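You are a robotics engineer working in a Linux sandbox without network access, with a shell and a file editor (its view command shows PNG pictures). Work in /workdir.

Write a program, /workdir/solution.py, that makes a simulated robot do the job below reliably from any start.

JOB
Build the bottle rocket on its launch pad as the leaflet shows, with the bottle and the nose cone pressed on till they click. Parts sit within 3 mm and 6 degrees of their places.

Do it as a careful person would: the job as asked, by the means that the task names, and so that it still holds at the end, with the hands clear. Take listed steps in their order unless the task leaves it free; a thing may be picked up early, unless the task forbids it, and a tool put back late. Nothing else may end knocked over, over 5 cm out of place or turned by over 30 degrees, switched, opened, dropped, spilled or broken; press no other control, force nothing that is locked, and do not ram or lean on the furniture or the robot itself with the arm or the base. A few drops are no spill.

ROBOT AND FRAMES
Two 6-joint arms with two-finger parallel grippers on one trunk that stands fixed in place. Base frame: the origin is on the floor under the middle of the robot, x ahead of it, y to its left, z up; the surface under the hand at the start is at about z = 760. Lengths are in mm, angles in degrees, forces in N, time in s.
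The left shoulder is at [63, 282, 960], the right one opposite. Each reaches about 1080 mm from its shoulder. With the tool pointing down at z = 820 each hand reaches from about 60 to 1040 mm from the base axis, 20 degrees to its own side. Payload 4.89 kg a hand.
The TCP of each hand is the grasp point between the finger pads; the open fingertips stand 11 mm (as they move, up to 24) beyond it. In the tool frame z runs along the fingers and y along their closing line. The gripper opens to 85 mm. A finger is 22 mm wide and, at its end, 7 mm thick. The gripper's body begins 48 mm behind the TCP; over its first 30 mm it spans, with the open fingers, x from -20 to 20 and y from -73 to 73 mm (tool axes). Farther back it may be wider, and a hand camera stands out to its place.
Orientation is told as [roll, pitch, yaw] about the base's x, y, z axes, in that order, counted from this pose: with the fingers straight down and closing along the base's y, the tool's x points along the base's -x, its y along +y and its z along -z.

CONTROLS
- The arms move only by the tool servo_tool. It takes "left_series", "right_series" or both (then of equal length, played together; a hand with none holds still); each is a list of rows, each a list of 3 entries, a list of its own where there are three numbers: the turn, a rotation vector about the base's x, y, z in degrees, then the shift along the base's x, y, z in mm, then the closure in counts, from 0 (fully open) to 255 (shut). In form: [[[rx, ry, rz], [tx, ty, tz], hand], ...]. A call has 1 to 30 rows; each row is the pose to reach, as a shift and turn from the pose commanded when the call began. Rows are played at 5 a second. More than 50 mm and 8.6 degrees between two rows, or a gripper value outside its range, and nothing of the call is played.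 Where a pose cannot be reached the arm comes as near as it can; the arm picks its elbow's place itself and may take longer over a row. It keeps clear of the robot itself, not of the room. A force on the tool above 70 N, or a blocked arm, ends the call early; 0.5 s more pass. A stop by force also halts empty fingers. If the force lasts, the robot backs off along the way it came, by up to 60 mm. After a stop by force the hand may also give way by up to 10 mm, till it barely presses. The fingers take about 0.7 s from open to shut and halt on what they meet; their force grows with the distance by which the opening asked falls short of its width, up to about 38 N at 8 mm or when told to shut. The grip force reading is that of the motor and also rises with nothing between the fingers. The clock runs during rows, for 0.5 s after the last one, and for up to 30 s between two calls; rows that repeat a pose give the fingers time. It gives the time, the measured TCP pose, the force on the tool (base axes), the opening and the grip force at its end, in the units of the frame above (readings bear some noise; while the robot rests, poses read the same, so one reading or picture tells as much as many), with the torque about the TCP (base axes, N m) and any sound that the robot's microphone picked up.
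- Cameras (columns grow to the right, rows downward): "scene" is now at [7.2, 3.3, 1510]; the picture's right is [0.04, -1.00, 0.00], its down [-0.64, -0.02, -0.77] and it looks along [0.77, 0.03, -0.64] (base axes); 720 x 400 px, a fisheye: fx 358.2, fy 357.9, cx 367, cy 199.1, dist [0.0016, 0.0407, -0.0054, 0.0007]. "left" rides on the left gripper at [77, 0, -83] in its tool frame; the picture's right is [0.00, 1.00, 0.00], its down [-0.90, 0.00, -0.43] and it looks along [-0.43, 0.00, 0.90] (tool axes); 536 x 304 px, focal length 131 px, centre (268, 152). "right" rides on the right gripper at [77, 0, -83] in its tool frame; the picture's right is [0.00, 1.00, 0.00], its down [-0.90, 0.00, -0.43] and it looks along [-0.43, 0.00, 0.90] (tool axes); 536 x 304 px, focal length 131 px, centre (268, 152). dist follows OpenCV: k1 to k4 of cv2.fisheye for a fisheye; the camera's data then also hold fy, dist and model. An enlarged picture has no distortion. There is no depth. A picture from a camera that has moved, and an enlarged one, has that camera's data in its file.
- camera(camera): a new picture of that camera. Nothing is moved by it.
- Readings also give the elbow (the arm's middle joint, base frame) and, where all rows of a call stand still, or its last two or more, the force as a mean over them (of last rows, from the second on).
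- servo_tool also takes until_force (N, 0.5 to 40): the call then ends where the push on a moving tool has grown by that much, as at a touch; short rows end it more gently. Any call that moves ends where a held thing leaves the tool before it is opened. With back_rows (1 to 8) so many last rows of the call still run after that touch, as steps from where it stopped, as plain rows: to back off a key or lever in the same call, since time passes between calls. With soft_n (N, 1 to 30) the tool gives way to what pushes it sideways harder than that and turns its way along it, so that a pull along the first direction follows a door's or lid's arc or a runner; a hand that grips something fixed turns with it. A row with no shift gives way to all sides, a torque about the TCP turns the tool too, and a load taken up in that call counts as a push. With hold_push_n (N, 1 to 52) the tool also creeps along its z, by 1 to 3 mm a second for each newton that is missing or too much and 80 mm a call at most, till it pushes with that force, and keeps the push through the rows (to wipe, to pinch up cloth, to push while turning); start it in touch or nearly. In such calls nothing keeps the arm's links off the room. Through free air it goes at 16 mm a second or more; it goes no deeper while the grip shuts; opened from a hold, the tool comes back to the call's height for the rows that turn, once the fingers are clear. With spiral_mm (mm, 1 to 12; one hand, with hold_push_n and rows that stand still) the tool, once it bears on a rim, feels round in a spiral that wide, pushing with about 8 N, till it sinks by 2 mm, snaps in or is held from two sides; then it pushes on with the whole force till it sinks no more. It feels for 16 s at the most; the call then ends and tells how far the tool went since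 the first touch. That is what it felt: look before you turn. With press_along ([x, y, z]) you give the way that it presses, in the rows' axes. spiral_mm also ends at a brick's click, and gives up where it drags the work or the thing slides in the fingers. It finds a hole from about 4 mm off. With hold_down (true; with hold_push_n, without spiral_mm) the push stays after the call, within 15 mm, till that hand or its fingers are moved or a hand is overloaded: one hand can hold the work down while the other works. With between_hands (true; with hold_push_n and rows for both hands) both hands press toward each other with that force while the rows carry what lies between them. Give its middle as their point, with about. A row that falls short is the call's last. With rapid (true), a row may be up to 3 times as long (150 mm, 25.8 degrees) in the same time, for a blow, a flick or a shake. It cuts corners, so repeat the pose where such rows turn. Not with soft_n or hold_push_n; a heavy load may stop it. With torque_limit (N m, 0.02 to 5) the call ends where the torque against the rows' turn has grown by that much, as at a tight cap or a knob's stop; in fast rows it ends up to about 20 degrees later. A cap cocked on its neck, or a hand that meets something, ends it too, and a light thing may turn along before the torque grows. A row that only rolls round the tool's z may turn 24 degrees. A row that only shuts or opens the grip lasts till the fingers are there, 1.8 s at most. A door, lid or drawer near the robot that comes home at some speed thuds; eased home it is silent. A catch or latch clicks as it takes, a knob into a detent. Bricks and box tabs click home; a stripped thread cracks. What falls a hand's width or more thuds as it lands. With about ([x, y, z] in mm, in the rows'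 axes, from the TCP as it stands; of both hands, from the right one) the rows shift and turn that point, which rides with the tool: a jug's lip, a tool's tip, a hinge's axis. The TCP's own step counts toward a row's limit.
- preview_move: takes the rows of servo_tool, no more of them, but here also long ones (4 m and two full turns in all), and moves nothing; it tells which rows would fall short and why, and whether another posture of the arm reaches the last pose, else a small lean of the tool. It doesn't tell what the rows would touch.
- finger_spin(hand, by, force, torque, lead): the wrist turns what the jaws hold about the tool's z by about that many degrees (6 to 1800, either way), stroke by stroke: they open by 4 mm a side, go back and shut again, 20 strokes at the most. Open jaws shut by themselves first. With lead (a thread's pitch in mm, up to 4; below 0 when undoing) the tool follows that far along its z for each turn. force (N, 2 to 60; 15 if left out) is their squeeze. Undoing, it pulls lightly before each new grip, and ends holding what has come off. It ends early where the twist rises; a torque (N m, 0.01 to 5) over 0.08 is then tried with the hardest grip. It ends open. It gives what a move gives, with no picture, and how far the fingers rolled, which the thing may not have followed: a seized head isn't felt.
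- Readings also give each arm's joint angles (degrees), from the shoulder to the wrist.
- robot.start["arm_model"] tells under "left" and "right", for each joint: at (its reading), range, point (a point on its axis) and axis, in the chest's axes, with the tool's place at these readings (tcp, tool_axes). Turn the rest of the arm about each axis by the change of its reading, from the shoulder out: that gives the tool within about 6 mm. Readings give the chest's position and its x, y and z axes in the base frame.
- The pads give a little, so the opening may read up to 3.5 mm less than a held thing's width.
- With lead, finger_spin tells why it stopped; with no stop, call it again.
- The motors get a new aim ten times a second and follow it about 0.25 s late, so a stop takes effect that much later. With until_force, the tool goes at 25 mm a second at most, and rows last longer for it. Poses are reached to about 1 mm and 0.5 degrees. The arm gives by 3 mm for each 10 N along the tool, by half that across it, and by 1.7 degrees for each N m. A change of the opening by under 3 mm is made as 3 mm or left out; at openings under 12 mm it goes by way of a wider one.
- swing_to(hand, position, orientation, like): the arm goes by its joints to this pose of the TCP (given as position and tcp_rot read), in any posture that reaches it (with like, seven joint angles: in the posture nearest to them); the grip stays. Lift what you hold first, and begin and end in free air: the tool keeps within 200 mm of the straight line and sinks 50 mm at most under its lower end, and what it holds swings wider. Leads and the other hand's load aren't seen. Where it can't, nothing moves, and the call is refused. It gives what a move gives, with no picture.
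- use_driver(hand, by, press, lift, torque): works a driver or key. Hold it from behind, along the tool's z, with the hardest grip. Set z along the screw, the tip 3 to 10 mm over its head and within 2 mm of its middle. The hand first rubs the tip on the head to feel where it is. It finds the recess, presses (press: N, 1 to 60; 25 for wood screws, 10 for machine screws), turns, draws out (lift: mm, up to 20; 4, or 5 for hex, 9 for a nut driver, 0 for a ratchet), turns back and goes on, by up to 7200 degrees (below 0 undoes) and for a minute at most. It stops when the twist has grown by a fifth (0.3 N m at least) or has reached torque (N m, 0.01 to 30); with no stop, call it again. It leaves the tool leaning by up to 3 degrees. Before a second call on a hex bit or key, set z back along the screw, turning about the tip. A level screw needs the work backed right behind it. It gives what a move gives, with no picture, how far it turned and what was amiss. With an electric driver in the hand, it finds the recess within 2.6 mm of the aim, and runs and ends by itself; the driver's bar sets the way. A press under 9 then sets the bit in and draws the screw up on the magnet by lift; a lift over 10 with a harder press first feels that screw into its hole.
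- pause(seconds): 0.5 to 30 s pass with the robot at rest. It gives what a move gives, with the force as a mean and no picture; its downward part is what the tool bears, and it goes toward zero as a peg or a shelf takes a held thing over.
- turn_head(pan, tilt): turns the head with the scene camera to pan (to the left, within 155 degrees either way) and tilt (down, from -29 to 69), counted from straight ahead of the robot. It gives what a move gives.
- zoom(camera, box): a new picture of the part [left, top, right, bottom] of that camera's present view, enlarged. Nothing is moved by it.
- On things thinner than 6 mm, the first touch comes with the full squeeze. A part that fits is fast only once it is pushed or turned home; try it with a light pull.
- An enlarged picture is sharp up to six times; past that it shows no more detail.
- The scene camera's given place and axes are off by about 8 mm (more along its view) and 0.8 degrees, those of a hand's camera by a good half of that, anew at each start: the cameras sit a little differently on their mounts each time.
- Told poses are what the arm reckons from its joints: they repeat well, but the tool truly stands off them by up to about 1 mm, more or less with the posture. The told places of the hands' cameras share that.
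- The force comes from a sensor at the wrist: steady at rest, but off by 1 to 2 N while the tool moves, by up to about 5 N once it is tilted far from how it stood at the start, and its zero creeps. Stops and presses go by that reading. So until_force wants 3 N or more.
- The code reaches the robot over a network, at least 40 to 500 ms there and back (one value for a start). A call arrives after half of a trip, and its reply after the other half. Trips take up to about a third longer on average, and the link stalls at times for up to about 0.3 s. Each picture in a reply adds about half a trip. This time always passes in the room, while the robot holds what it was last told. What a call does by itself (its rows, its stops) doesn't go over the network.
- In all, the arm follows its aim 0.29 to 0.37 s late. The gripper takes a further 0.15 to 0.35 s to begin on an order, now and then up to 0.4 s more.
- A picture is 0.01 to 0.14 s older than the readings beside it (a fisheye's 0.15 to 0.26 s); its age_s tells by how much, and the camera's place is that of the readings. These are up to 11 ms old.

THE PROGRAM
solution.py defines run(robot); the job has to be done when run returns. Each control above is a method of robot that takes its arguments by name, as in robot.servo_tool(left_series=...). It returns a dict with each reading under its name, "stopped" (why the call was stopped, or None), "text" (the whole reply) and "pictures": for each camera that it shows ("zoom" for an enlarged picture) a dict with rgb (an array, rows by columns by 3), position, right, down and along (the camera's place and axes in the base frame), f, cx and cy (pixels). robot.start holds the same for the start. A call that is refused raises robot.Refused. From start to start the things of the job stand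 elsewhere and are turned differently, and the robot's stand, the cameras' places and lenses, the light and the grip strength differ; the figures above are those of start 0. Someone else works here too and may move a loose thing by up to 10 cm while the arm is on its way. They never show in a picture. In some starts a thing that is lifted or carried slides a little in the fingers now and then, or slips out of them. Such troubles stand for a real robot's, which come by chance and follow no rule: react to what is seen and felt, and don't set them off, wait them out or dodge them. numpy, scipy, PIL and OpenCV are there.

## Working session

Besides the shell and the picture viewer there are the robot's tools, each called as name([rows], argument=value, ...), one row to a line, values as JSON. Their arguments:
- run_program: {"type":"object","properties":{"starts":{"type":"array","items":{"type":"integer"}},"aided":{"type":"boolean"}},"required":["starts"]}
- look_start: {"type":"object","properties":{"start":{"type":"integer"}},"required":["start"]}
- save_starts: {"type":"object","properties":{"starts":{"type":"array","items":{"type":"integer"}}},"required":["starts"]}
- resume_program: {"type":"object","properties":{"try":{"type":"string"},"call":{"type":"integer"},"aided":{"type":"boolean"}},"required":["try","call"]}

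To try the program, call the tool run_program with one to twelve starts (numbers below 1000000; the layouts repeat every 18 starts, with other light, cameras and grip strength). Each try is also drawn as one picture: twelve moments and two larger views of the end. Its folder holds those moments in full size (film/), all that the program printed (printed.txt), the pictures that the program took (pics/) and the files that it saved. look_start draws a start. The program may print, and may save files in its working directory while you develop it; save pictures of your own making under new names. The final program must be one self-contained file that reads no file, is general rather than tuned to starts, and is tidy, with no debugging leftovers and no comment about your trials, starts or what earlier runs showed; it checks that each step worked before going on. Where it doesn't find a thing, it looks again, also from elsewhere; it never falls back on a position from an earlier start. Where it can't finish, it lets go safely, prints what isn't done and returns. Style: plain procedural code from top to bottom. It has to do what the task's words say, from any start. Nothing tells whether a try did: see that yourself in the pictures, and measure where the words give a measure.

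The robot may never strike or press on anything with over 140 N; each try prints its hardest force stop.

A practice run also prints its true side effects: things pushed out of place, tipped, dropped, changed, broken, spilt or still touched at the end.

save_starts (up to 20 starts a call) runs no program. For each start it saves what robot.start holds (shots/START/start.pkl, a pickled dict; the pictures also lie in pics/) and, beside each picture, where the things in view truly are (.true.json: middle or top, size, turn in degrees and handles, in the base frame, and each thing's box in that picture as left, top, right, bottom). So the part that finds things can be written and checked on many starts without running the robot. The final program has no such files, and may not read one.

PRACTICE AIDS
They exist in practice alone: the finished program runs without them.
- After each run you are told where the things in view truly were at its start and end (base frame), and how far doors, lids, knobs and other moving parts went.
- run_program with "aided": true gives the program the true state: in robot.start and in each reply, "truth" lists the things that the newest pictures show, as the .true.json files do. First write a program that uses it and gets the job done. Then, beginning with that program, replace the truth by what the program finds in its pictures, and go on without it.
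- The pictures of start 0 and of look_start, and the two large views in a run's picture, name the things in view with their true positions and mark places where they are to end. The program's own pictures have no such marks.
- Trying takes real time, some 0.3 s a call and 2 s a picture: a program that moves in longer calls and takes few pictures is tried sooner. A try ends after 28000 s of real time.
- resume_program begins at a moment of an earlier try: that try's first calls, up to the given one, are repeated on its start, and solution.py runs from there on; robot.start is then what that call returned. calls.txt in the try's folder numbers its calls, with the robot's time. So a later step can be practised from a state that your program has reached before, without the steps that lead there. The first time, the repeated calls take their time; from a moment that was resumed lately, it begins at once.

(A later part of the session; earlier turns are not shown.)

run_program(starts=[92,93,94,95,96,97,98,99,100,101,102,103])

```text
start 92: the program ran to its end; ended at 408 s after 249 calls; force stops 0; side effects: none; picture: runs/056_start92/film.png
truly, at the start (base frame, mm): launch pad middle [674.0, 75.0, 802.0], turned -98.0 degrees; fin collar middle [662.0, 257.0, 791.0], turned -87.0 degrees; rocket fin middle [744.0, 320.0, 800.0], turned 3.0 degrees; rocket fin middle [746.0, 280.0, 800.0], turned 3.0 degrees; rocket fin middle [748.0, 241.0, 800.0], turned 3.0 degrees; rocket fin middle [749.0, 201.0, 800.0], turned 3.0 degrees; rocket bottle middle [746.0, -86.0, 795.0], turned 152.0 degrees; nose cone middle [680.0, -148.0, 805.0], turned -85.0 degrees; rocket second parts board middle [715.0, -183.0, 772.0], turned -85.0 degrees;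 short bottle sleeve middle [675.0, 455.0, 804.0], turned -90.0 degrees; glue gun switch middle [715.0, -366.0, 846.0], turned to -12.0 degrees (shut -12.0, open 12.0); rocket first parts board middle [705.0, 259.0, 770.0], turned -87.0 degrees; tall bottle sleeve middle [675.0, 585.0, 817.0], turned -90.0 degrees; leaflet middle [920.0, 10.0, 893.0], turned -90.0 degrees; hot glue stick middle [715.0, -436.0, 865.0], turned 0.0 degrees; hot glue gun middle [715.0, -396.0, 815.0], turned 90.0 degrees
truly, at the end (base frame, mm): launch pad middle [674.0, 75.0, 802.0], turned -98.0 degrees; fin collar middle [674.0, 74.0, 812.0], turned -89.0 degrees; rocket fin middle [673.0, 122.0, 824.0], turned 91.0 degrees; rocket fin middle [626.0, 74.0, 824.0], turned -179.0 degrees; rocket fin middle [674.0, 27.0, 824.0], turned -89.0 degrees; rocket fin middle [721.0, 75.0, 824.0], turned 1.0 degrees; rocket bottle middle [674.0, 74.0, 892.0], turned 152.0 degrees; nose cone middle [674.0, 74.0, 979.0], turned -69.0 degrees; glue gun switch middle [715.0, -366.0, 846.0], turned to -12.0 degrees (shut -12.0, open 12.0); hot glue stick middle [715.0, -436.0, 865.0], turned 0.0 degrees; short bottle sleeve middle [675.0, 455.0, 804.0], turned -90.0 degrees; hot glue gun middle [715.0, -396.0, 815.0], turned 90.0 degrees; glue gun trigger middle [715.0, -405.0, 804.0], slid to -0.0 (shut 0.0, open 10.0); rocket first parts board middle [705.0, 259.0, 770.0], turned -87.0 degrees; rocket second parts board middle [715.0, -183.0, 772.0], turned -85.0 degrees; tall bottle sleeve middle [675.0, 585.0, 817.0], turned -90.0 degrees
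truly, parts that move: glue gun switch turns from -12 (shut) to 12 (open) degrees: -12 at the start, -12 to -12 on the way, -12 at the end; glue gun trigger slides from 0 (shut) to 10 (open) mm: -0 at the start, -0 to -0 on the way, -0 at the end
The rocket is built.

start 93: the program ran to its end; ended at 490 s after 273 calls; force stops 0; side effects: none; picture: runs/056_start93/film.png
truly, at the start (base frame, mm): launch pad middle [819.0, -22.0, 802.0], turned -83.0 degrees; fin collar middle [772.0, 214.0, 791.0], turned -106.0 degrees; rocket fin middle [852.0, 215.0, 800.0], turned 0.0 degrees; rocket fin middle [852.0, 175.0, 800.0], turned 0.0 degrees; rocket fin middle [852.0, 135.0, 800.0], turned 0.0 degrees; rocket fin middle [852.0, 95.0, 800.0], turned 0.0 degrees; rocket bottle middle [866.0, -199.0, 794.0], turned 144.0 degrees; nose cone middle [776.0, -223.0, 805.0], turned -91.0 degrees; short bottle sleeve middle [775.0, 355.0, 804.0], turned -90.0 degrees; tall bottle sleeve middle [775.0, 485.0, 817.0], turned -90.0 degrees; rocket first parts board middle [810.0, 155.0, 770.0], turned -90.0 degrees; plain bank tube middle [905.0, 360.0, 810.0], turned -90.0 degrees; rocket second parts board middle [807.0, -261.0, 772.0], turned -91.0 degrees; glue gun switch middle [815.0, -466.0, 846.0], turned to -12.0 degrees (shut -12.0, open 12.0); hot glue stick middle [815.0, -536.0, 865.0], turned 0.0 degrees
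truly, at the end (base frame, mm): launch pad middle [819.0, -22.0, 802.0], turned -83.0 degrees; fin collar middle [819.0, -22.0, 812.0], turned -89.0 degrees; rocket fin middle [818.0, 26.0, 824.0], turned 91.0 degrees; rocket fin middle [771.0, -23.0, 824.0], turned -179.0 degrees; rocket fin middle [820.0, -69.0, 824.0], turned -89.0 degrees; rocket fin middle [867.0, -21.0, 824.0], turned 1.0 degrees; rocket bottle middle [819.0, -22.0, 892.0], turned -132.0 degrees; nose cone middle [819.0, -22.0, 979.0], turned -75.0 degrees; short bottle sleeve middle [775.0, 355.0, 804.0], turned -90.0 degrees; tall bottle sleeve middle [775.0, 485.0, 817.0], turned -90.0 degrees; glue gun switch middle [815.0, -466.0, 846.0], turned to -12.0 degrees (shut -12.0, open 12.0); rocket second parts board middle [807.0, -261.0, 772.0], turned -91.0 degrees; hot glue gun middle [815.0, -496.0, 815.0], turned 90.0 degrees; glue gun trigger middle [815.0, -505.0, 804.0], slid to -0.0 (shut 0.0, open 10.0); rocket first parts board middle [810.0, 154.0, 770.0], turned -90.0 degrees; plain bank tube middle [905.0, 360.0, 810.0], turned -90.0 degrees
truly, parts that move: glue gun switch turns from -12 (shut) to 12 (open) degrees: -12 at the start, -12 to -12 on the way, -12 at the end; glue gun trigger slides from 0 (shut) to 10 (open) mm: -0 at the start, -0 to -0 on the way, -0 at the end
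The collar has slipped out of the fingers.
The rocket is built.

start 94: the program ran to its end; ended at 445 s after 272 calls; force stops 0; side effects: none; picture: runs/056_start94/film.png
truly, at the start (base frame, mm): launch pad middle [790.0, 39.0, 802.0], turned -78.0 degrees; fin collar middle [765.0, 229.0, 791.0], turned -83.0 degrees; rocket fin middle [842.0, 299.0, 800.0], turned 7.0 degrees; rocket fin middle [847.0, 260.0, 800.0], turned 7.0 degrees; rocket fin middle [851.0, 220.0, 800.0], turned 7.0 degrees; rocket fin middle [856.0, 180.0, 800.0], turned 7.0 degrees; rocket bottle middle [853.0, -205.0, 842.0], turned -86.0 degrees; nose cone middle [781.0, -130.0, 805.0], turned -86.0 degrees; short bottle sleeve middle [775.0, 455.0, 804.0], turned -90.0 degrees; rocket first parts board middle [808.0, 235.0, 770.0], turned -83.0 degrees; glue gun switch middle [815.0, -366.0, 846.0], turned to -12.0 degrees (shut -12.0, open 12.0); rocket second parts board middle [816.0, -165.0, 772.0], turned -86.0 degrees; tall bottle sleeve middle [775.0, 585.0, 817.0], turned -90.0 degrees
truly, at the end (base frame, mm): launch pad middle [790.0, 39.0, 802.0], turned -78.0 degrees; fin collar middle [790.0, 40.0, 812.0], turned -88.0 degrees; rocket fin middle [789.0, 87.0, 824.0], turned 92.0 degrees; rocket fin middle [742.0, 38.0, 824.0], turned -178.0 degrees; rocket fin middle [792.0, -8.0, 824.0], turned -88.0 degrees; rocket fin middle [838.0, 41.0, 824.0], turned 2.0 degrees; rocket bottle middle [790.0, 40.0, 892.0], turned -75.0 degrees; nose cone middle [790.0, 40.0, 979.0], turned -84.0 degrees; glue gun switch middle [815.0, -366.0, 846.0], turned to -12.0 degrees (shut -12.0, open 12.0); hot glue stick middle [815.0, -436.0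, 865.0], turned 0.0 degrees; short bottle sleeve middle [775.0, 455.0, 804.0], turned -90.0 degrees; hot glue gun middle [815.0, -396.0, 815.0], turned 90.0 degrees; rocket first parts board middle [808.0, 235.0, 770.0], turned -83.0 degrees; tall bottle sleeve middle [775.0, 585.0, 817.0], turned -90.0 degrees; rocket second parts board middle [816.0, -165.0, 772.0], turned -86.0 degrees
truly, parts that move: glue gun switch turns from -12 (shut) to 12 (open) degrees: -12 at the start, -12 to -12 on the way, -12 at the end; glue gun trigger slides from 0 (shut) to 10 (open) mm: -0 at the start, -0 to -0 on the way, -0 at the end
The red fin has slipped out of the fingers.
The rocket is built.

start 95: the program ran to its end; ended at 463 s after 248 calls; force stops 0; side effects: none; picture: runs/056_start95/film.png
truly, at the start (base frame, mm): launch pad middle [779.0, 99.0, 802.0], turned -94.0 degrees; fin collar middle [717.0, 305.0, 791.0], turned -90.0 degrees; rocket fin middle [802.0, 365.0, 800.0], turned 0.0 degrees; rocket fin middle [802.0, 325.0, 800.0], turned 0.0 degrees; rocket fin middle [802.0, 285.0, 800.0], turned 0.0 degrees; rocket fin middle [802.0, 245.0, 800.0], turned 0.0 degrees; rocket bottle middle [795.0, -147.0, 842.0], turned -90.0 degrees; nose cone middle [728.0, -67.0, 805.0], turned -90.0 degrees; short bottle sleeve middle [725.0, 505.0, 804.0], turned -90.0 degrees; rocket first parts board middle [760.0, 305.0, 770.0], turned -90.0 degrees; rocket second parts board middle [760.0, -105.0, 772.0], turned -90.0 degrees; glue gun switch middle [765.0, -316.0, 846.0], turned to -12.0 degrees (shut -12.0, open 12.0); tall bottle sleeve middle [725.0, 635.0, 817.0], turned -90.0 degrees; plain bank tube middle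 [855.0, 510.0, 810.0], turned -90.0 degrees; hot glue stick middle [765.0, -386.0, 865.0], turned 0.0 degrees; hot glue gun middle [765.0, -346.0, 815.0], turned 90.0 degrees
truly, at the end (base frame, mm): launch pad middle [778.0, 99.0, 802.0], turned -96.0 degrees; fin collar middle [778.0, 98.0, 812.0], turned -91.0 degrees; rocket fin middle [779.0, 146.0, 824.0], turned 89.0 degrees; rocket fin middle [826.0, 97.0, 824.0], turned -1.0 degrees; rocket fin middle [777.0, 51.0, 824.0], turned -91.0 degrees; rocket fin middle [730.0, 99.0, 824.0], turned 179.0 degrees; rocket bottle middle [778.0, 98.0, 892.0], turned -71.0 degrees; nose cone middle [778.0, 98.0, 979.0], turned -76.0 degrees; glue gun switch middle [765.0, -316.0, 846.0], turned to -12.0 degrees (shut -12.0, open 12.0); hot glue gun middle [765.0, -346.0, 815.0], turned 90.0 degrees; short bottle sleeve middle [725.0, 505.0, 804.0], turned -90.0 degrees; rocket first parts board middle [760.0, 305.0, 770.0], turned -90.0 degrees; hot glue stick middle [877.0, -345.0, 813.0], turned 61.0 degrees; rocket second parts board middle [760.0, -105.0, 772.0], turned -90.0 degrees; tall bottle sleeve middle [725.0, 635.0, 817.0], turned -90.0 degrees; hot plate switch middle [669.0, -653.0, 782.0], turned to -12.0 degrees (shut -12.0, open 12.0)
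truly, parts that move: glue gun switch turns from -12 (shut) to 12 (open) degrees: -12 at the start, -12 to -12 on the way, -12 at the end; glue gun trigger slides from 0 (shut) to 10 (open) mm: -0 at the start, -0 to -0 on the way, -0 at the end; hot plate switch turns from -12 (shut) to 12 (open) degrees: -12 at the start, -12 to -12 on the way, -12 at the end
The rocket is built.

start 96: the program ran to its end; ended at 434 s after 247 calls; force stops 0; side effects: none; picture: runs/056_start96/film.png
truly, at the start (base frame, mm): launch pad middle [867.0, 30.0, 802.0], turned -84.0 degrees; fin collar middle [811.0, 176.0, 791.0], turned 139.0 degrees; rocket fin middle [891.0, 301.0, 800.0], turned 1.0 degrees; rocket fin middle [892.0, 262.0, 800.0], turned 1.0 degrees; rocket fin middle [893.0, 222.0, 800.0], turned 1.0 degrees; rocket fin middle [894.0, 182.0, 800.0], turned 1.0 degrees; rocket bottle middle [830.0, -212.0, 794.0], turned 81.0 degrees; nose cone middle [828.0, -117.0, 805.0], turned -90.0 degrees; short bottle sleeve middle [825.0, 455.0, 804.0], turned -90.0 degrees; rocket first parts board middle [851.0, 240.0, 770.0], turned -89.0 degrees; rocket second parts board middle [860.0, -155.0, 772.0], turned -90.0 degrees; glue gun switch middle [865.0, -366.0, 846.0], turned to -12.0 degrees (shut -12.0, open 12.0)
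truly, at the end (base frame, mm): launch pad middle [867.0, 30.0, 802.0], turned -84.0 degrees; fin collar middle [867.0, 30.0, 812.0], turned 180.0 degrees; rocket fin middle [867.0, 78.0, 824.0], turned 90.0 degrees; rocket fin middle [819.0, 31.0, 824.0], turned 180.0 degrees; rocket fin middle [867.0, -17.0, 824.0], turned -90.0 degrees; rocket fin middle [915.0, 30.0, 824.0], turned 0.0 degrees; rocket bottle middle [867.0, 30.0, 892.0], turned -129.0 degrees; nose cone middle [867.0, 30.0, 979.0], turned -90.0 degrees; glue gun switch middle [865.0, -366.0, 846.0], turned to -12.0 degrees (shut -12.0, open 12.0); short bottle sleeve middle [825.0, 455.0, 804.0], turned -90.0 degrees; hot glue stick middle [865.0, -436.0, 865.0], turned 0.0 degrees; hot glue gun middle [865.0, -396.0, 815.0], turned 90.0 degrees; rocket first parts board middle [851.0, 240.0, 770.0], turned -89.0 degrees; tall bottle sleeve middle [825.0, 585.0, 817.0], turned -90.0 degrees; rocket second parts board middle [860.0, -155.0, 772.0], turned -90.0 degrees
truly, parts that move: glue gun switch turns from -12 (shut) to 12 (open) degrees: -12 at the start, -12 to -12 on the way, -12 at the end; glue gun trigger slides from 0 (shut) to 10 (open) mm: -0 at the start, -0 to -0 on the way, -0 at the end
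The rocket is built.

start 97: the program ran to its end; ended at 545 s after 243 calls; force stops 0; side effects: none; picture: runs/056_start97/film.png
truly, at the start (base frame, mm): launch pad middle [841.0, 86.0, 802.0], turned -91.0 degrees; fin collar middle [770.0, 368.0, 791.0], turned -174.0 degrees; rocket fin middle [853.0, 357.0, 800.0], turned -1.0 degrees; rocket fin middle [853.0, 317.0, 800.0], turned -1.0 degrees; rocket fin middle [852.0, 277.0, 800.0], turned -1.0 degrees; rocket fin middle [852.0, 237.0, 800.0], turned -1.0 degrees; rocket bottle middle [749.0, -160.0, 794.0], turned -143.0 degrees; nose cone middle [775.0, -73.0, 805.0], turned -90.0 degrees; short bottle sleeve middle [775.0, 505.0, 804.0], turned -90.0 degrees; glue gun switch middle [815.0, -316.0, 846.0], turned to -12.0 degrees (shut -12.0, open 12.0); rocket second parts board middle [807.0, -110.0, 772.0], turned -90.0 degrees; tall bottle sleeve middle [775.0, 635.0, 817.0], turned -90.0 degrees; hot glue stick middle [815.0, -386.0, 865.0], turned 0.0 degrees; hot glue gun middle [815.0, -346.0, 815.0], turned 90.0 degrees; rocket first parts board middle [811.0, 298.0, 770.0], turned -91.0 degrees
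truly, at the end (base frame, mm): launch pad middle [841.0, 86.0, 802.0], turned -91.0 degrees; fin collar middle [841.0, 86.0, 812.0], turned -179.0 degrees; rocket fin middle [840.0, 134.0, 824.0], turned 91.0 degrees; rocket fin middle [793.0, 85.0, 824.0], turned -179.0 degrees; rocket fin middle [842.0, 38.0, 824.0], turned -89.0 degrees; rocket fin middle [889.0, 87.0, 824.0], turned 1.0 degrees; rocket bottle middle [841.0, 86.0, 892.0], turned -132.0 degrees; nose cone middle [841.0, 86.0, 979.0], turned -73.0 degrees; hot glue stick middle [815.0, -386.0, 865.0], turned 0.0 degrees; glue gun switch middle [815.0, -316.0, 846.0], turned to -12.0 degrees (shut -12.0, open 12.0); hot glue gun middle [815.0, -346.0, 815.0], turned 90.0 degrees; short bottle sleeve middle [775.0, 505.0, 804.0], turned -90.0 degrees; rocket first parts board middle [811.0, 298.0, 770.0], turned -91.0 degrees; rocket second parts board middle [807.0, -110.0, 772.0], turned -90.0 degrees; hot plate switch middle [719.0, -653.0, 782.0], turned to -12.0 degrees (shut -12.0, open 12.0); tall bottle sleeve middle [775.0, 635.0, 817.0], turned -90.0 degrees
truly, parts that move: glue gun switch turns from -12 (shut) to 12 (open) degrees: -12 at the start, -12 to -12 on the way, -12 at the end; glue gun trigger slides from 0 (shut) to 10 (open) mm: -0 at the start, -0 to -0 on the way, -0 at the end; hot plate switch turns from -12 (shut) to 12 (open) degrees: -12 at the start, -12 to -12 on the way, -12 at the end
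The rocket is built.

start 98: the program ran to its end; ended at 545 s after 264 calls; force stops 0; side effects: none; picture: runs/056_start98/film.png
truly, at the start (base frame, mm): launch pad middle [679.0, -49.0, 802.0], turned -90.0 degrees; fin collar middle [828.0, 198.0, 782.0], turned 2.0 degrees; rocket fin middle [709.0, 222.0, 800.0], turned 6.0 degrees; rocket fin middle [714.0, 182.0, 800.0], turned 6.0 degrees; rocket fin middle [718.0, 143.0, 800.0], turned 6.0 degrees; rocket fin middle [722.0, 103.0, 800.0], turned 6.0 degrees; rocket bottle middle [707.0, -317.0, 794.0], turned 49.0 degrees; nose cone middle [678.0, -217.0, 805.0], turned -89.0 degrees; glue gun switch middle [715.0, -466.0, 846.0], turned to -12.0 degrees (shut -12.0, open 12.0); hot glue stick middle [715.0, -536.0, 865.0], turned 0.0 degrees; hot glue gun middle [715.0, -496.0, 815.0], turned 90.0 degrees; rocket second parts board middle [711.0, -254.0, 772.0], turned -89.0 degrees; hot glue stick middle [827.0, -495.0, 813.0], turned 61.0 degrees; short bottle sleeve middle [675.0, 355.0, 804.0], turned -90.0 degrees; hot glue stick middle [863.0, -495.0, 813.0], turned -60.0 degrees; coin middle [858.0, -395.0, 765.0], turned 110.0 degrees
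truly, at the end (base frame, mm): launch pad middle [679.0, -49.0, 802.0], turned -90.0 degrees; fin collar middle [679.0, -49.0, 812.0], turned -1.0 degrees; rocket fin middle [680.0, -1.0, 824.0], turned 89.0 degrees; rocket fin middle [631.0, -48.0, 824.0], turned 179.0 degrees; rocket fin middle [678.0, -97.0, 824.0], turned -91.0 degrees; rocket fin middle [727.0, -50.0, 824.0], turned -1.0 degrees; rocket bottle middle [679.0, -49.0, 892.0], turned -133.0 degrees; nose cone middle [679.0, -49.0, 979.0], turned -74.0 degrees; short bottle sleeve middle [675.0, 355.0, 804.0], turned -90.0 degrees; glue gun switch middle [715.0, -466.0, 846.0], turned to -12.0 degrees (shut -12.0, open 12.0); tall bottle sleeve middle [675.0, 485.0, 817.0], turned -90.0 degrees; rocket second parts board middle [711.0, -254.0, 772.0], turned -89.0 degrees; hot glue stick middle [715.0, -536.0, 865.0], turned 0.0 degrees; hot glue gun middle [715.0, -496.0, 815.0], turned 90.0 degrees; glue gun trigger middle [715.0, -505.0, 804.0], slid to -0.0 (shut 0.0, open 10.0); rocket first parts board middle [674.0, 157.0, 770.0], turned -84.0 degrees
truly, parts that move: glue gun switch turns from -12 (shut) to 12 (open) degrees: -12 at the start, -12 to -12 on the way, -12 at the end; glue gun trigger slides from 0 (shut) to 10 (open) mm: -0 at the start, -0 to -0 on the way, -0 at the end
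The yellow fin has slipped out of the fingers.
The rocket is built.

start 99: the program ran to its end; ended at 461 s after 251 calls; force stops 0; side effects: none; picture: runs/056_start99/film.png
truly, at the start (base frame, mm): launch pad middle [810.0, 50.0, 802.0], turned -90.0 degrees; fin collar middle [765.0, 188.0, 791.0], turned -59.0 degrees; rocket fin middle [850.0, 330.0, 800.0], turned -1.0 degrees; rocket fin middle [849.0, 290.0, 800.0], turned -1.0 degrees; rocket fin middle [848.0, 250.0, 800.0], turned -1.0 degrees; rocket fin middle [847.0, 210.0, 800.0], turned -1.0 degrees; rocket bottle middle [857.0, -105.0, 794.0], turned -118.0 degrees; nose cone middle [778.0, -117.0, 805.0], turned -90.0 degrees; short bottle sleeve middle [775.0, 455.0, 804.0], turned -90.0 degrees; rocket first parts board middle [807.0, 271.0, 770.0], turned -91.0 degrees; rocket second parts board middle [810.0, -155.0, 772.0], turned -90.0 degrees; tall bottle sleeve middle [775.0, 585.0, 817.0], turned -90.0 degrees
truly, at the end (base frame, mm): launch pad middle [810.0, 49.0, 802.0], turned -89.0 degrees; fin collar middle [810.0, 49.0, 812.0], turned -89.0 degrees; rocket fin middle [810.0, 96.0, 824.0], turned 91.0 degrees; rocket fin middle [762.0, 48.0, 824.0], turned -179.0 degrees; rocket fin middle [810.0, 1.0, 824.0], turned -89.0 degrees; rocket fin middle [858.0, 49.0, 824.0], turned 1.0 degrees; rocket bottle middle [810.0, 49.0, 892.0], turned -144.0 degrees; nose cone middle [810.0, 49.0, 979.0], turned -75.0 degrees; glue gun switch middle [815.0, -366.0, 846.0], turned to -12.0 degrees (shut -12.0, open 12.0); hot glue stick middle [815.0, -436.0, 865.0], turned 0.0 degrees; short bottle sleeve middle [775.0, 455.0, 804.0], turned -90.0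 degrees; hot glue gun middle [815.0, -396.0, 815.0], turned 90.0 degrees; rocket first parts board middle [807.0, 271.0, 770.0], turned -91.0 degrees; tall bottle sleeve middle [775.0, 585.0, 817.0], turned -90.0 degrees; rocket second parts board middle [810.0, -155.0, 772.0], turned -90.0 degrees
truly, parts that move: glue gun switch turns from -12 (shut) to 12 (open) degrees: -12 at the start, -12 to -12 on the way, -12 at the end; glue gun trigger slides from 0 (shut) to 10 (open) mm: -0 at the start, -0 to -0 on the way, -0 at the end
The rocket is built.

start 100: the program ran to its end; ended at 426 s after 246 calls; force stops 0; side effects: none; picture: runs/056_start100/film.png
truly, at the start (base frame, mm): launch pad middle [771.0, -43.0, 802.0], turned -97.0 degrees; fin collar middle [767.0, 155.0, 791.0], turned -90.0 degrees; rocket fin middle [852.0, 215.0, 800.0], turned 0.0 degrees; rocket fin middle [852.0, 175.0, 800.0], turned 0.0 degrees; rocket fin middle [852.0, 135.0, 800.0], turned 0.0 degrees; rocket fin middle [852.0, 95.0, 800.0], turned 0.0 degrees; rocket bottle middle [771.0, -316.0, 795.0], turned 132.0 degrees; nose cone middle [778.0, -217.0, 805.0], turned -90.0 degrees; short bottle sleeve middle [775.0, 355.0, 804.0], turned -90.0 degrees; tall bottle sleeve middle [775.0, 485.0, 817.0], turned -90.0 degrees; rocket first parts board middle [810.0, 155.0, 770.0], turned -90.0 degrees; plain bank tube middle [905.0, 360.0, 810.0], turned -90.0 degrees; rocket second parts board middle [810.0, -255.0, 772.0], turned -90.0 degrees
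truly, at the end (base frame, mm): launch pad middle [771.0, -43.0, 802.0], turned -97.0 degrees; fin collar middle [771.0, -42.0, 812.0], turned -88.0 degrees; rocket fin middle [769.0, 5.0, 824.0], turned 92.0 degrees; rocket fin middle [723.0, -44.0, 824.0], turned -178.0 degrees; rocket fin middle [772.0, -90.0, 824.0], turned -88.0 degrees; rocket fin middle [819.0, -41.0, 824.0], turned 2.0 degrees; rocket bottle middle [771.0, -42.0, 892.0], turned -174.0 degrees; nose cone middle [771.0, -42.0, 979.0], turned -73.0 degrees; short bottle sleeve middle [775.0, 355.0, 804.0], turned -90.0 degrees; tall bottle sleeve middle [775.0, 485.0, 817.0], turned -90.0 degrees; glue gun switch middle [815.0, -466.0, 846.0], turned to -12.0 degrees (shut -12.0, open 12.0); rocket second parts board middle [810.0, -255.0, 772.0], turned -90.0 degrees; hot glue gun middle [815.0, -496.0, 815.0], turned 90.0 degrees; glue gun trigger middle [815.0, -505.0, 804.0], slid to -0.0 (shut 0.0, open 10.0); rocket first parts board middle [810.0, 155.0, 770.0], turned -90.0 degrees; plain bank tube middle [905.0, 360.0, 810.0], turned -90.0 degrees
truly, parts that move: glue gun switch turns from -12 (shut) to 12 (open) degrees: -12 at the start, -12 to -12 on the way, -12 at the end; glue gun trigger slides from 0 (shut) to 10 (open) mm: -0 at the start, -0 to -0 on the way, -0 at the end
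The rocket is built.

start 101: the program ran to its end; ended at 470 s after 251 calls; force stops 0; side effects: none; picture: runs/056_start101/film.png
truly, at the start (base frame, mm): launch pad middle [789.0, 117.0, 802.0], turned -90.0 degrees; fin collar middle [716.0, 266.0, 791.0], turned 101.0 degrees; rocket fin middle [802.0, 346.0, 800.0], turned 1.0 degrees; rocket fin middle [803.0, 306.0, 800.0], turned 1.0 degrees; rocket fin middle [803.0, 266.0, 800.0], turned 1.0 degrees; rocket fin middle [804.0, 226.0, 800.0], turned 1.0 degrees; rocket bottle middle [802.0, -74.0, 794.0], turned -146.0 degrees; nose cone middle [726.0, -94.0, 805.0], turned -90.0 degrees; glue gun switch middle [765.0, -316.0, 846.0], turned to -12.0 degrees (shut -12.0, open 12.0); rocket second parts board middle [758.0, -132.0, 772.0], turned -90.0 degrees; hot glue stick middle [765.0, -386.0, 865.0], turned 0.0 degrees; hot glue gun middle [765.0, -346.0, 815.0], turned 90.0 degrees; hot glue stick middle [877.0, -345.0, 813.0], turned 61.0 degrees
truly, at the end (base frame, mm): launch pad middle [789.0, 117.0, 802.0], turned -90.0 degrees; fin collar middle [789.0, 117.0, 812.0], turned 89.0 degrees; rocket fin middle [790.0, 165.0, 824.0], turned 89.0 degrees; rocket fin middle [741.0, 118.0, 824.0], turned 179.0 degrees; rocket fin middle [788.0, 69.0, 824.0], turned -91.0 degrees; rocket fin middle [837.0, 116.0, 824.0], turned -1.0 degrees; rocket bottle middle [789.0, 117.0, 892.0], turned -125.0 degrees; nose cone middle [789.0, 117.0, 979.0], turned -65.0 degrees; hot glue stick middle [765.0, -386.0, 865.0], turned 0.0 degrees; glue gun switch middle [765.0, -316.0, 846.0], turned to -12.0 degrees (shut -12.0, open 12.0); hot glue gun middle [765.0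, -346.0, 815.0], turned 90.0 degrees; short bottle sleeve middle [725.0, 505.0, 804.0], turned -90.0 degrees; rocket first parts board middle [761.0, 286.0, 770.0], turned -89.0 degrees; rocket second parts board middle [758.0, -132.0, 772.0], turned -90.0 degrees; hot glue stick middle [877.0, -345.0, 813.0], turned 61.0 degrees; tall bottle sleeve middle [725.0, 635.0, 817.0], turned -90.0 degrees
truly, parts that move: glue gun switch turns from -12 (shut) to 12 (open) degrees: -12 at the start, -12 to -12 on the way, -12 at the end; glue gun trigger slides from 0 (shut) to 10 (open) mm: -0 at the start, -0 to -0 on the way, -0 at the end
The rocket is built.

start 102: the program ran to its end; ended at 558 s after 318 calls; force stops 0; side effects: none; picture: runs/056_start102/film.png
truly, at the start (base frame, mm): launch pad middle [849.0, -51.0, 802.0], turned -74.0 degrees; fin collar middle [818.0, 140.0, 791.0], turned -87.0 degrees; rocket fin middle [899.0, 205.0, 800.0], turned 3.0 degrees; rocket fin middle [901.0, 165.0, 800.0], turned 3.0 degrees; rocket fin middle [904.0, 125.0, 800.0], turned 3.0 degrees; rocket fin middle [906.0, 85.0, 800.0], turned 3.0 degrees; rocket bottle middle [920.0, -263.0, 795.0], turned 10.0 degrees; nose cone middle [830.0, -238.0, 805.0], turned -94.0 degrees; short bottle sleeve middle [825.0, 355.0, 804.0], turned -90.0 degrees; tall bottle sleeve middle [825.0, 485.0, 817.0], turned -90.0 degrees; rocket first parts board middle [861.0, 142.0, 770.0], turned -87.0 degrees; rocket second parts board middle [860.0, -278.0, 772.0], turned -94.0 degrees
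truly, at the end (base frame, mm): launch pad middle [849.0, -51.0, 802.0], turned -74.0 degrees; fin collar middle [849.0, -51.0, 812.0], turned -90.0 degrees; rocket fin middle [849.0, -3.0, 824.0], turned 90.0 degrees; rocket fin middle [801.0, -51.0, 824.0], turned -180.0 degrees; rocket fin middle [849.0, -99.0, 824.0], turned -90.0 degrees; rocket fin middle [897.0, -51.0, 824.0], turned 0.0 degrees; rocket bottle middle [849.0, -51.0, 892.0], turned 174.0 degrees; nose cone middle [849.0, -51.0, 979.0], turned -79.0 degrees; short bottle sleeve middle [825.0, 355.0, 804.0], turned -90.0 degrees; tall bottle sleeve middle [825.0, 485.0, 817.0], turned -90.0 degrees; glue gun switch middle [865.0, -466.0, 846.0], turned to -12.0 degrees (shut -12.0, open 12.0); rocket second parts board middle [860.0, -278.0, 772.0], turned -94.0 degrees; hot glue stick middle [865.0, -536.0, 865.0], turned 0.0 degrees; hot glue gun middle [865.0, -496.0, 815.0], turned 90.0 degrees
truly, parts that move: glue gun switch turns from -12 (shut) to 12 (open) degrees: -12 at the start, -12 to -12 on the way, -12 at the end; glue gun trigger slides from 0 (shut) to 10 (open) mm: -0 at the start, -0 to -0 on the way, -0 at the end
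The red fin has slipped out of the fingers.
The rocket is built.

start 103: the program ran to its end; ended at 540 s after 243 calls; force stops 0; side effects: none; picture: runs/056_start103/film.png
truly, at the start (base frame, mm): launch pad middle [757.0, -19.0, 802.0], turned -101.0 degrees; fin collar middle [717.0, 205.0, 791.0], turned -90.0 degrees; rocket fin middle [802.0, 265.0, 800.0], turned 0.0 degrees; rocket fin middle [802.0, 225.0, 800.0], turned 0.0 degrees; rocket fin middle [802.0, 185.0, 800.0], turned 0.0 degrees; rocket fin middle [802.0, 145.0, 800.0], turned 0.0 degrees; rocket bottle middle [835.0, -206.0, 794.0], turned 32.0 degrees; nose cone middle [728.0, -167.0, 805.0], turned -90.0 degrees; glue gun switch middle [765.0, -416.0, 846.0], turned to -12.0 degrees (shut -12.0, open 12.0); hot glue stick middle [765.0, -486.0, 865.0], turned 0.0 degrees; rocket second parts board middle [760.0, -205.0, 772.0], turned -90.0 degrees; hot glue gun middle [765.0, -446.0, 815.0], turned 90.0 degrees; glue gun trigger middle [765.0, -455.0, 804.0], slid to -0.0 (shut 0.0, open 10.0); hot glue stick middle [877.0, -445.0, 813.0], turned 61.0 degrees; short bottle sleeve middle [725.0, 405.0, 804.0], turned -90.0 degrees; coin middle [908.0, -345.0, 765.0], turned 110.0 degrees
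truly, at the end (base frame, mm): launch pad middle [757.0, -20.0, 802.0], turned -101.0 degrees; fin collar middle [757.0, -20.0, 812.0], turned -90.0 degrees; rocket fin middle [756.0, 28.0, 824.0], turned 90.0 degrees; rocket fin middle [709.0, -21.0, 824.0], turned -180.0 degrees; rocket fin middle [757.0, -68.0, 824.0], turned -90.0 degrees; rocket fin middle [804.0, -20.0, 824.0], turned 0.0 degrees; rocket bottle middle [757.0, -20.0, 892.0], turned -129.0 degrees; nose cone middle [757.0, -20.0, 979.0], turned -90.0 degrees; short bottle sleeve middle [725.0, 405.0, 804.0], turned -90.0 degrees; glue gun switch middle [765.0, -416.0, 846.0], turned to -12.0 degrees (shut -12.0, open 12.0); hot glue gun middle [765.0, -446.0, 815.0], turned 90.0 degrees; glue gun trigger middle [765.0, -455.0, 804.0], slid to -0.0 (shut 0.0, open 10.0); tall bottle sleeve middle [725.0, 535.0, 817.0], turned -90.0 degrees; rocket second parts board middle [760.0, -205.0, 772.0], turned -90.0 degrees; rocket first parts board middle [760.0, 204.0, 770.0], turned -90.0 degrees; plain bank tube middle [855.0, 410.0, 810.0], turned -90.0 degrees
truly, parts that move: glue gun switch turns from -12 (shut) to 12 (open) degrees: -12 at the start, -12 to -12 on the way, -12 at the end; glue gun trigger slides from 0 (shut) to 10 (open) mm: -0 at the start, -0 to -0 on the way, -0 at the end
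The rocket is built.
```

```bash
cd /workdir && cat t23.py | head -20; python t23.py 056
```

```text
import sys,glob,cv2,numpy as np
ims=[]
for d in sorted(glob.glob(f'runs/{sys.argv[1]}_*')):
    im=cv2.imread(sorted(glob.glob(d+'/film/*.png'))[-1]); h,w=im.shape[:2]
    c=im[int(h*.12):int(h*.62),int(w*.3):int(w*.7)]; c=cv2.resize(c,(400,278),interpolation=cv2.INTER_CUBIC)
    cv2.putText(c,d[9:],(4,16),0,.55,(0,0,0),2); ims.append(c)
cv2.imwrite('o.png',np.vstack([np.hstack(ims[i:i+4]) for i in range(0,12,4)]))
```

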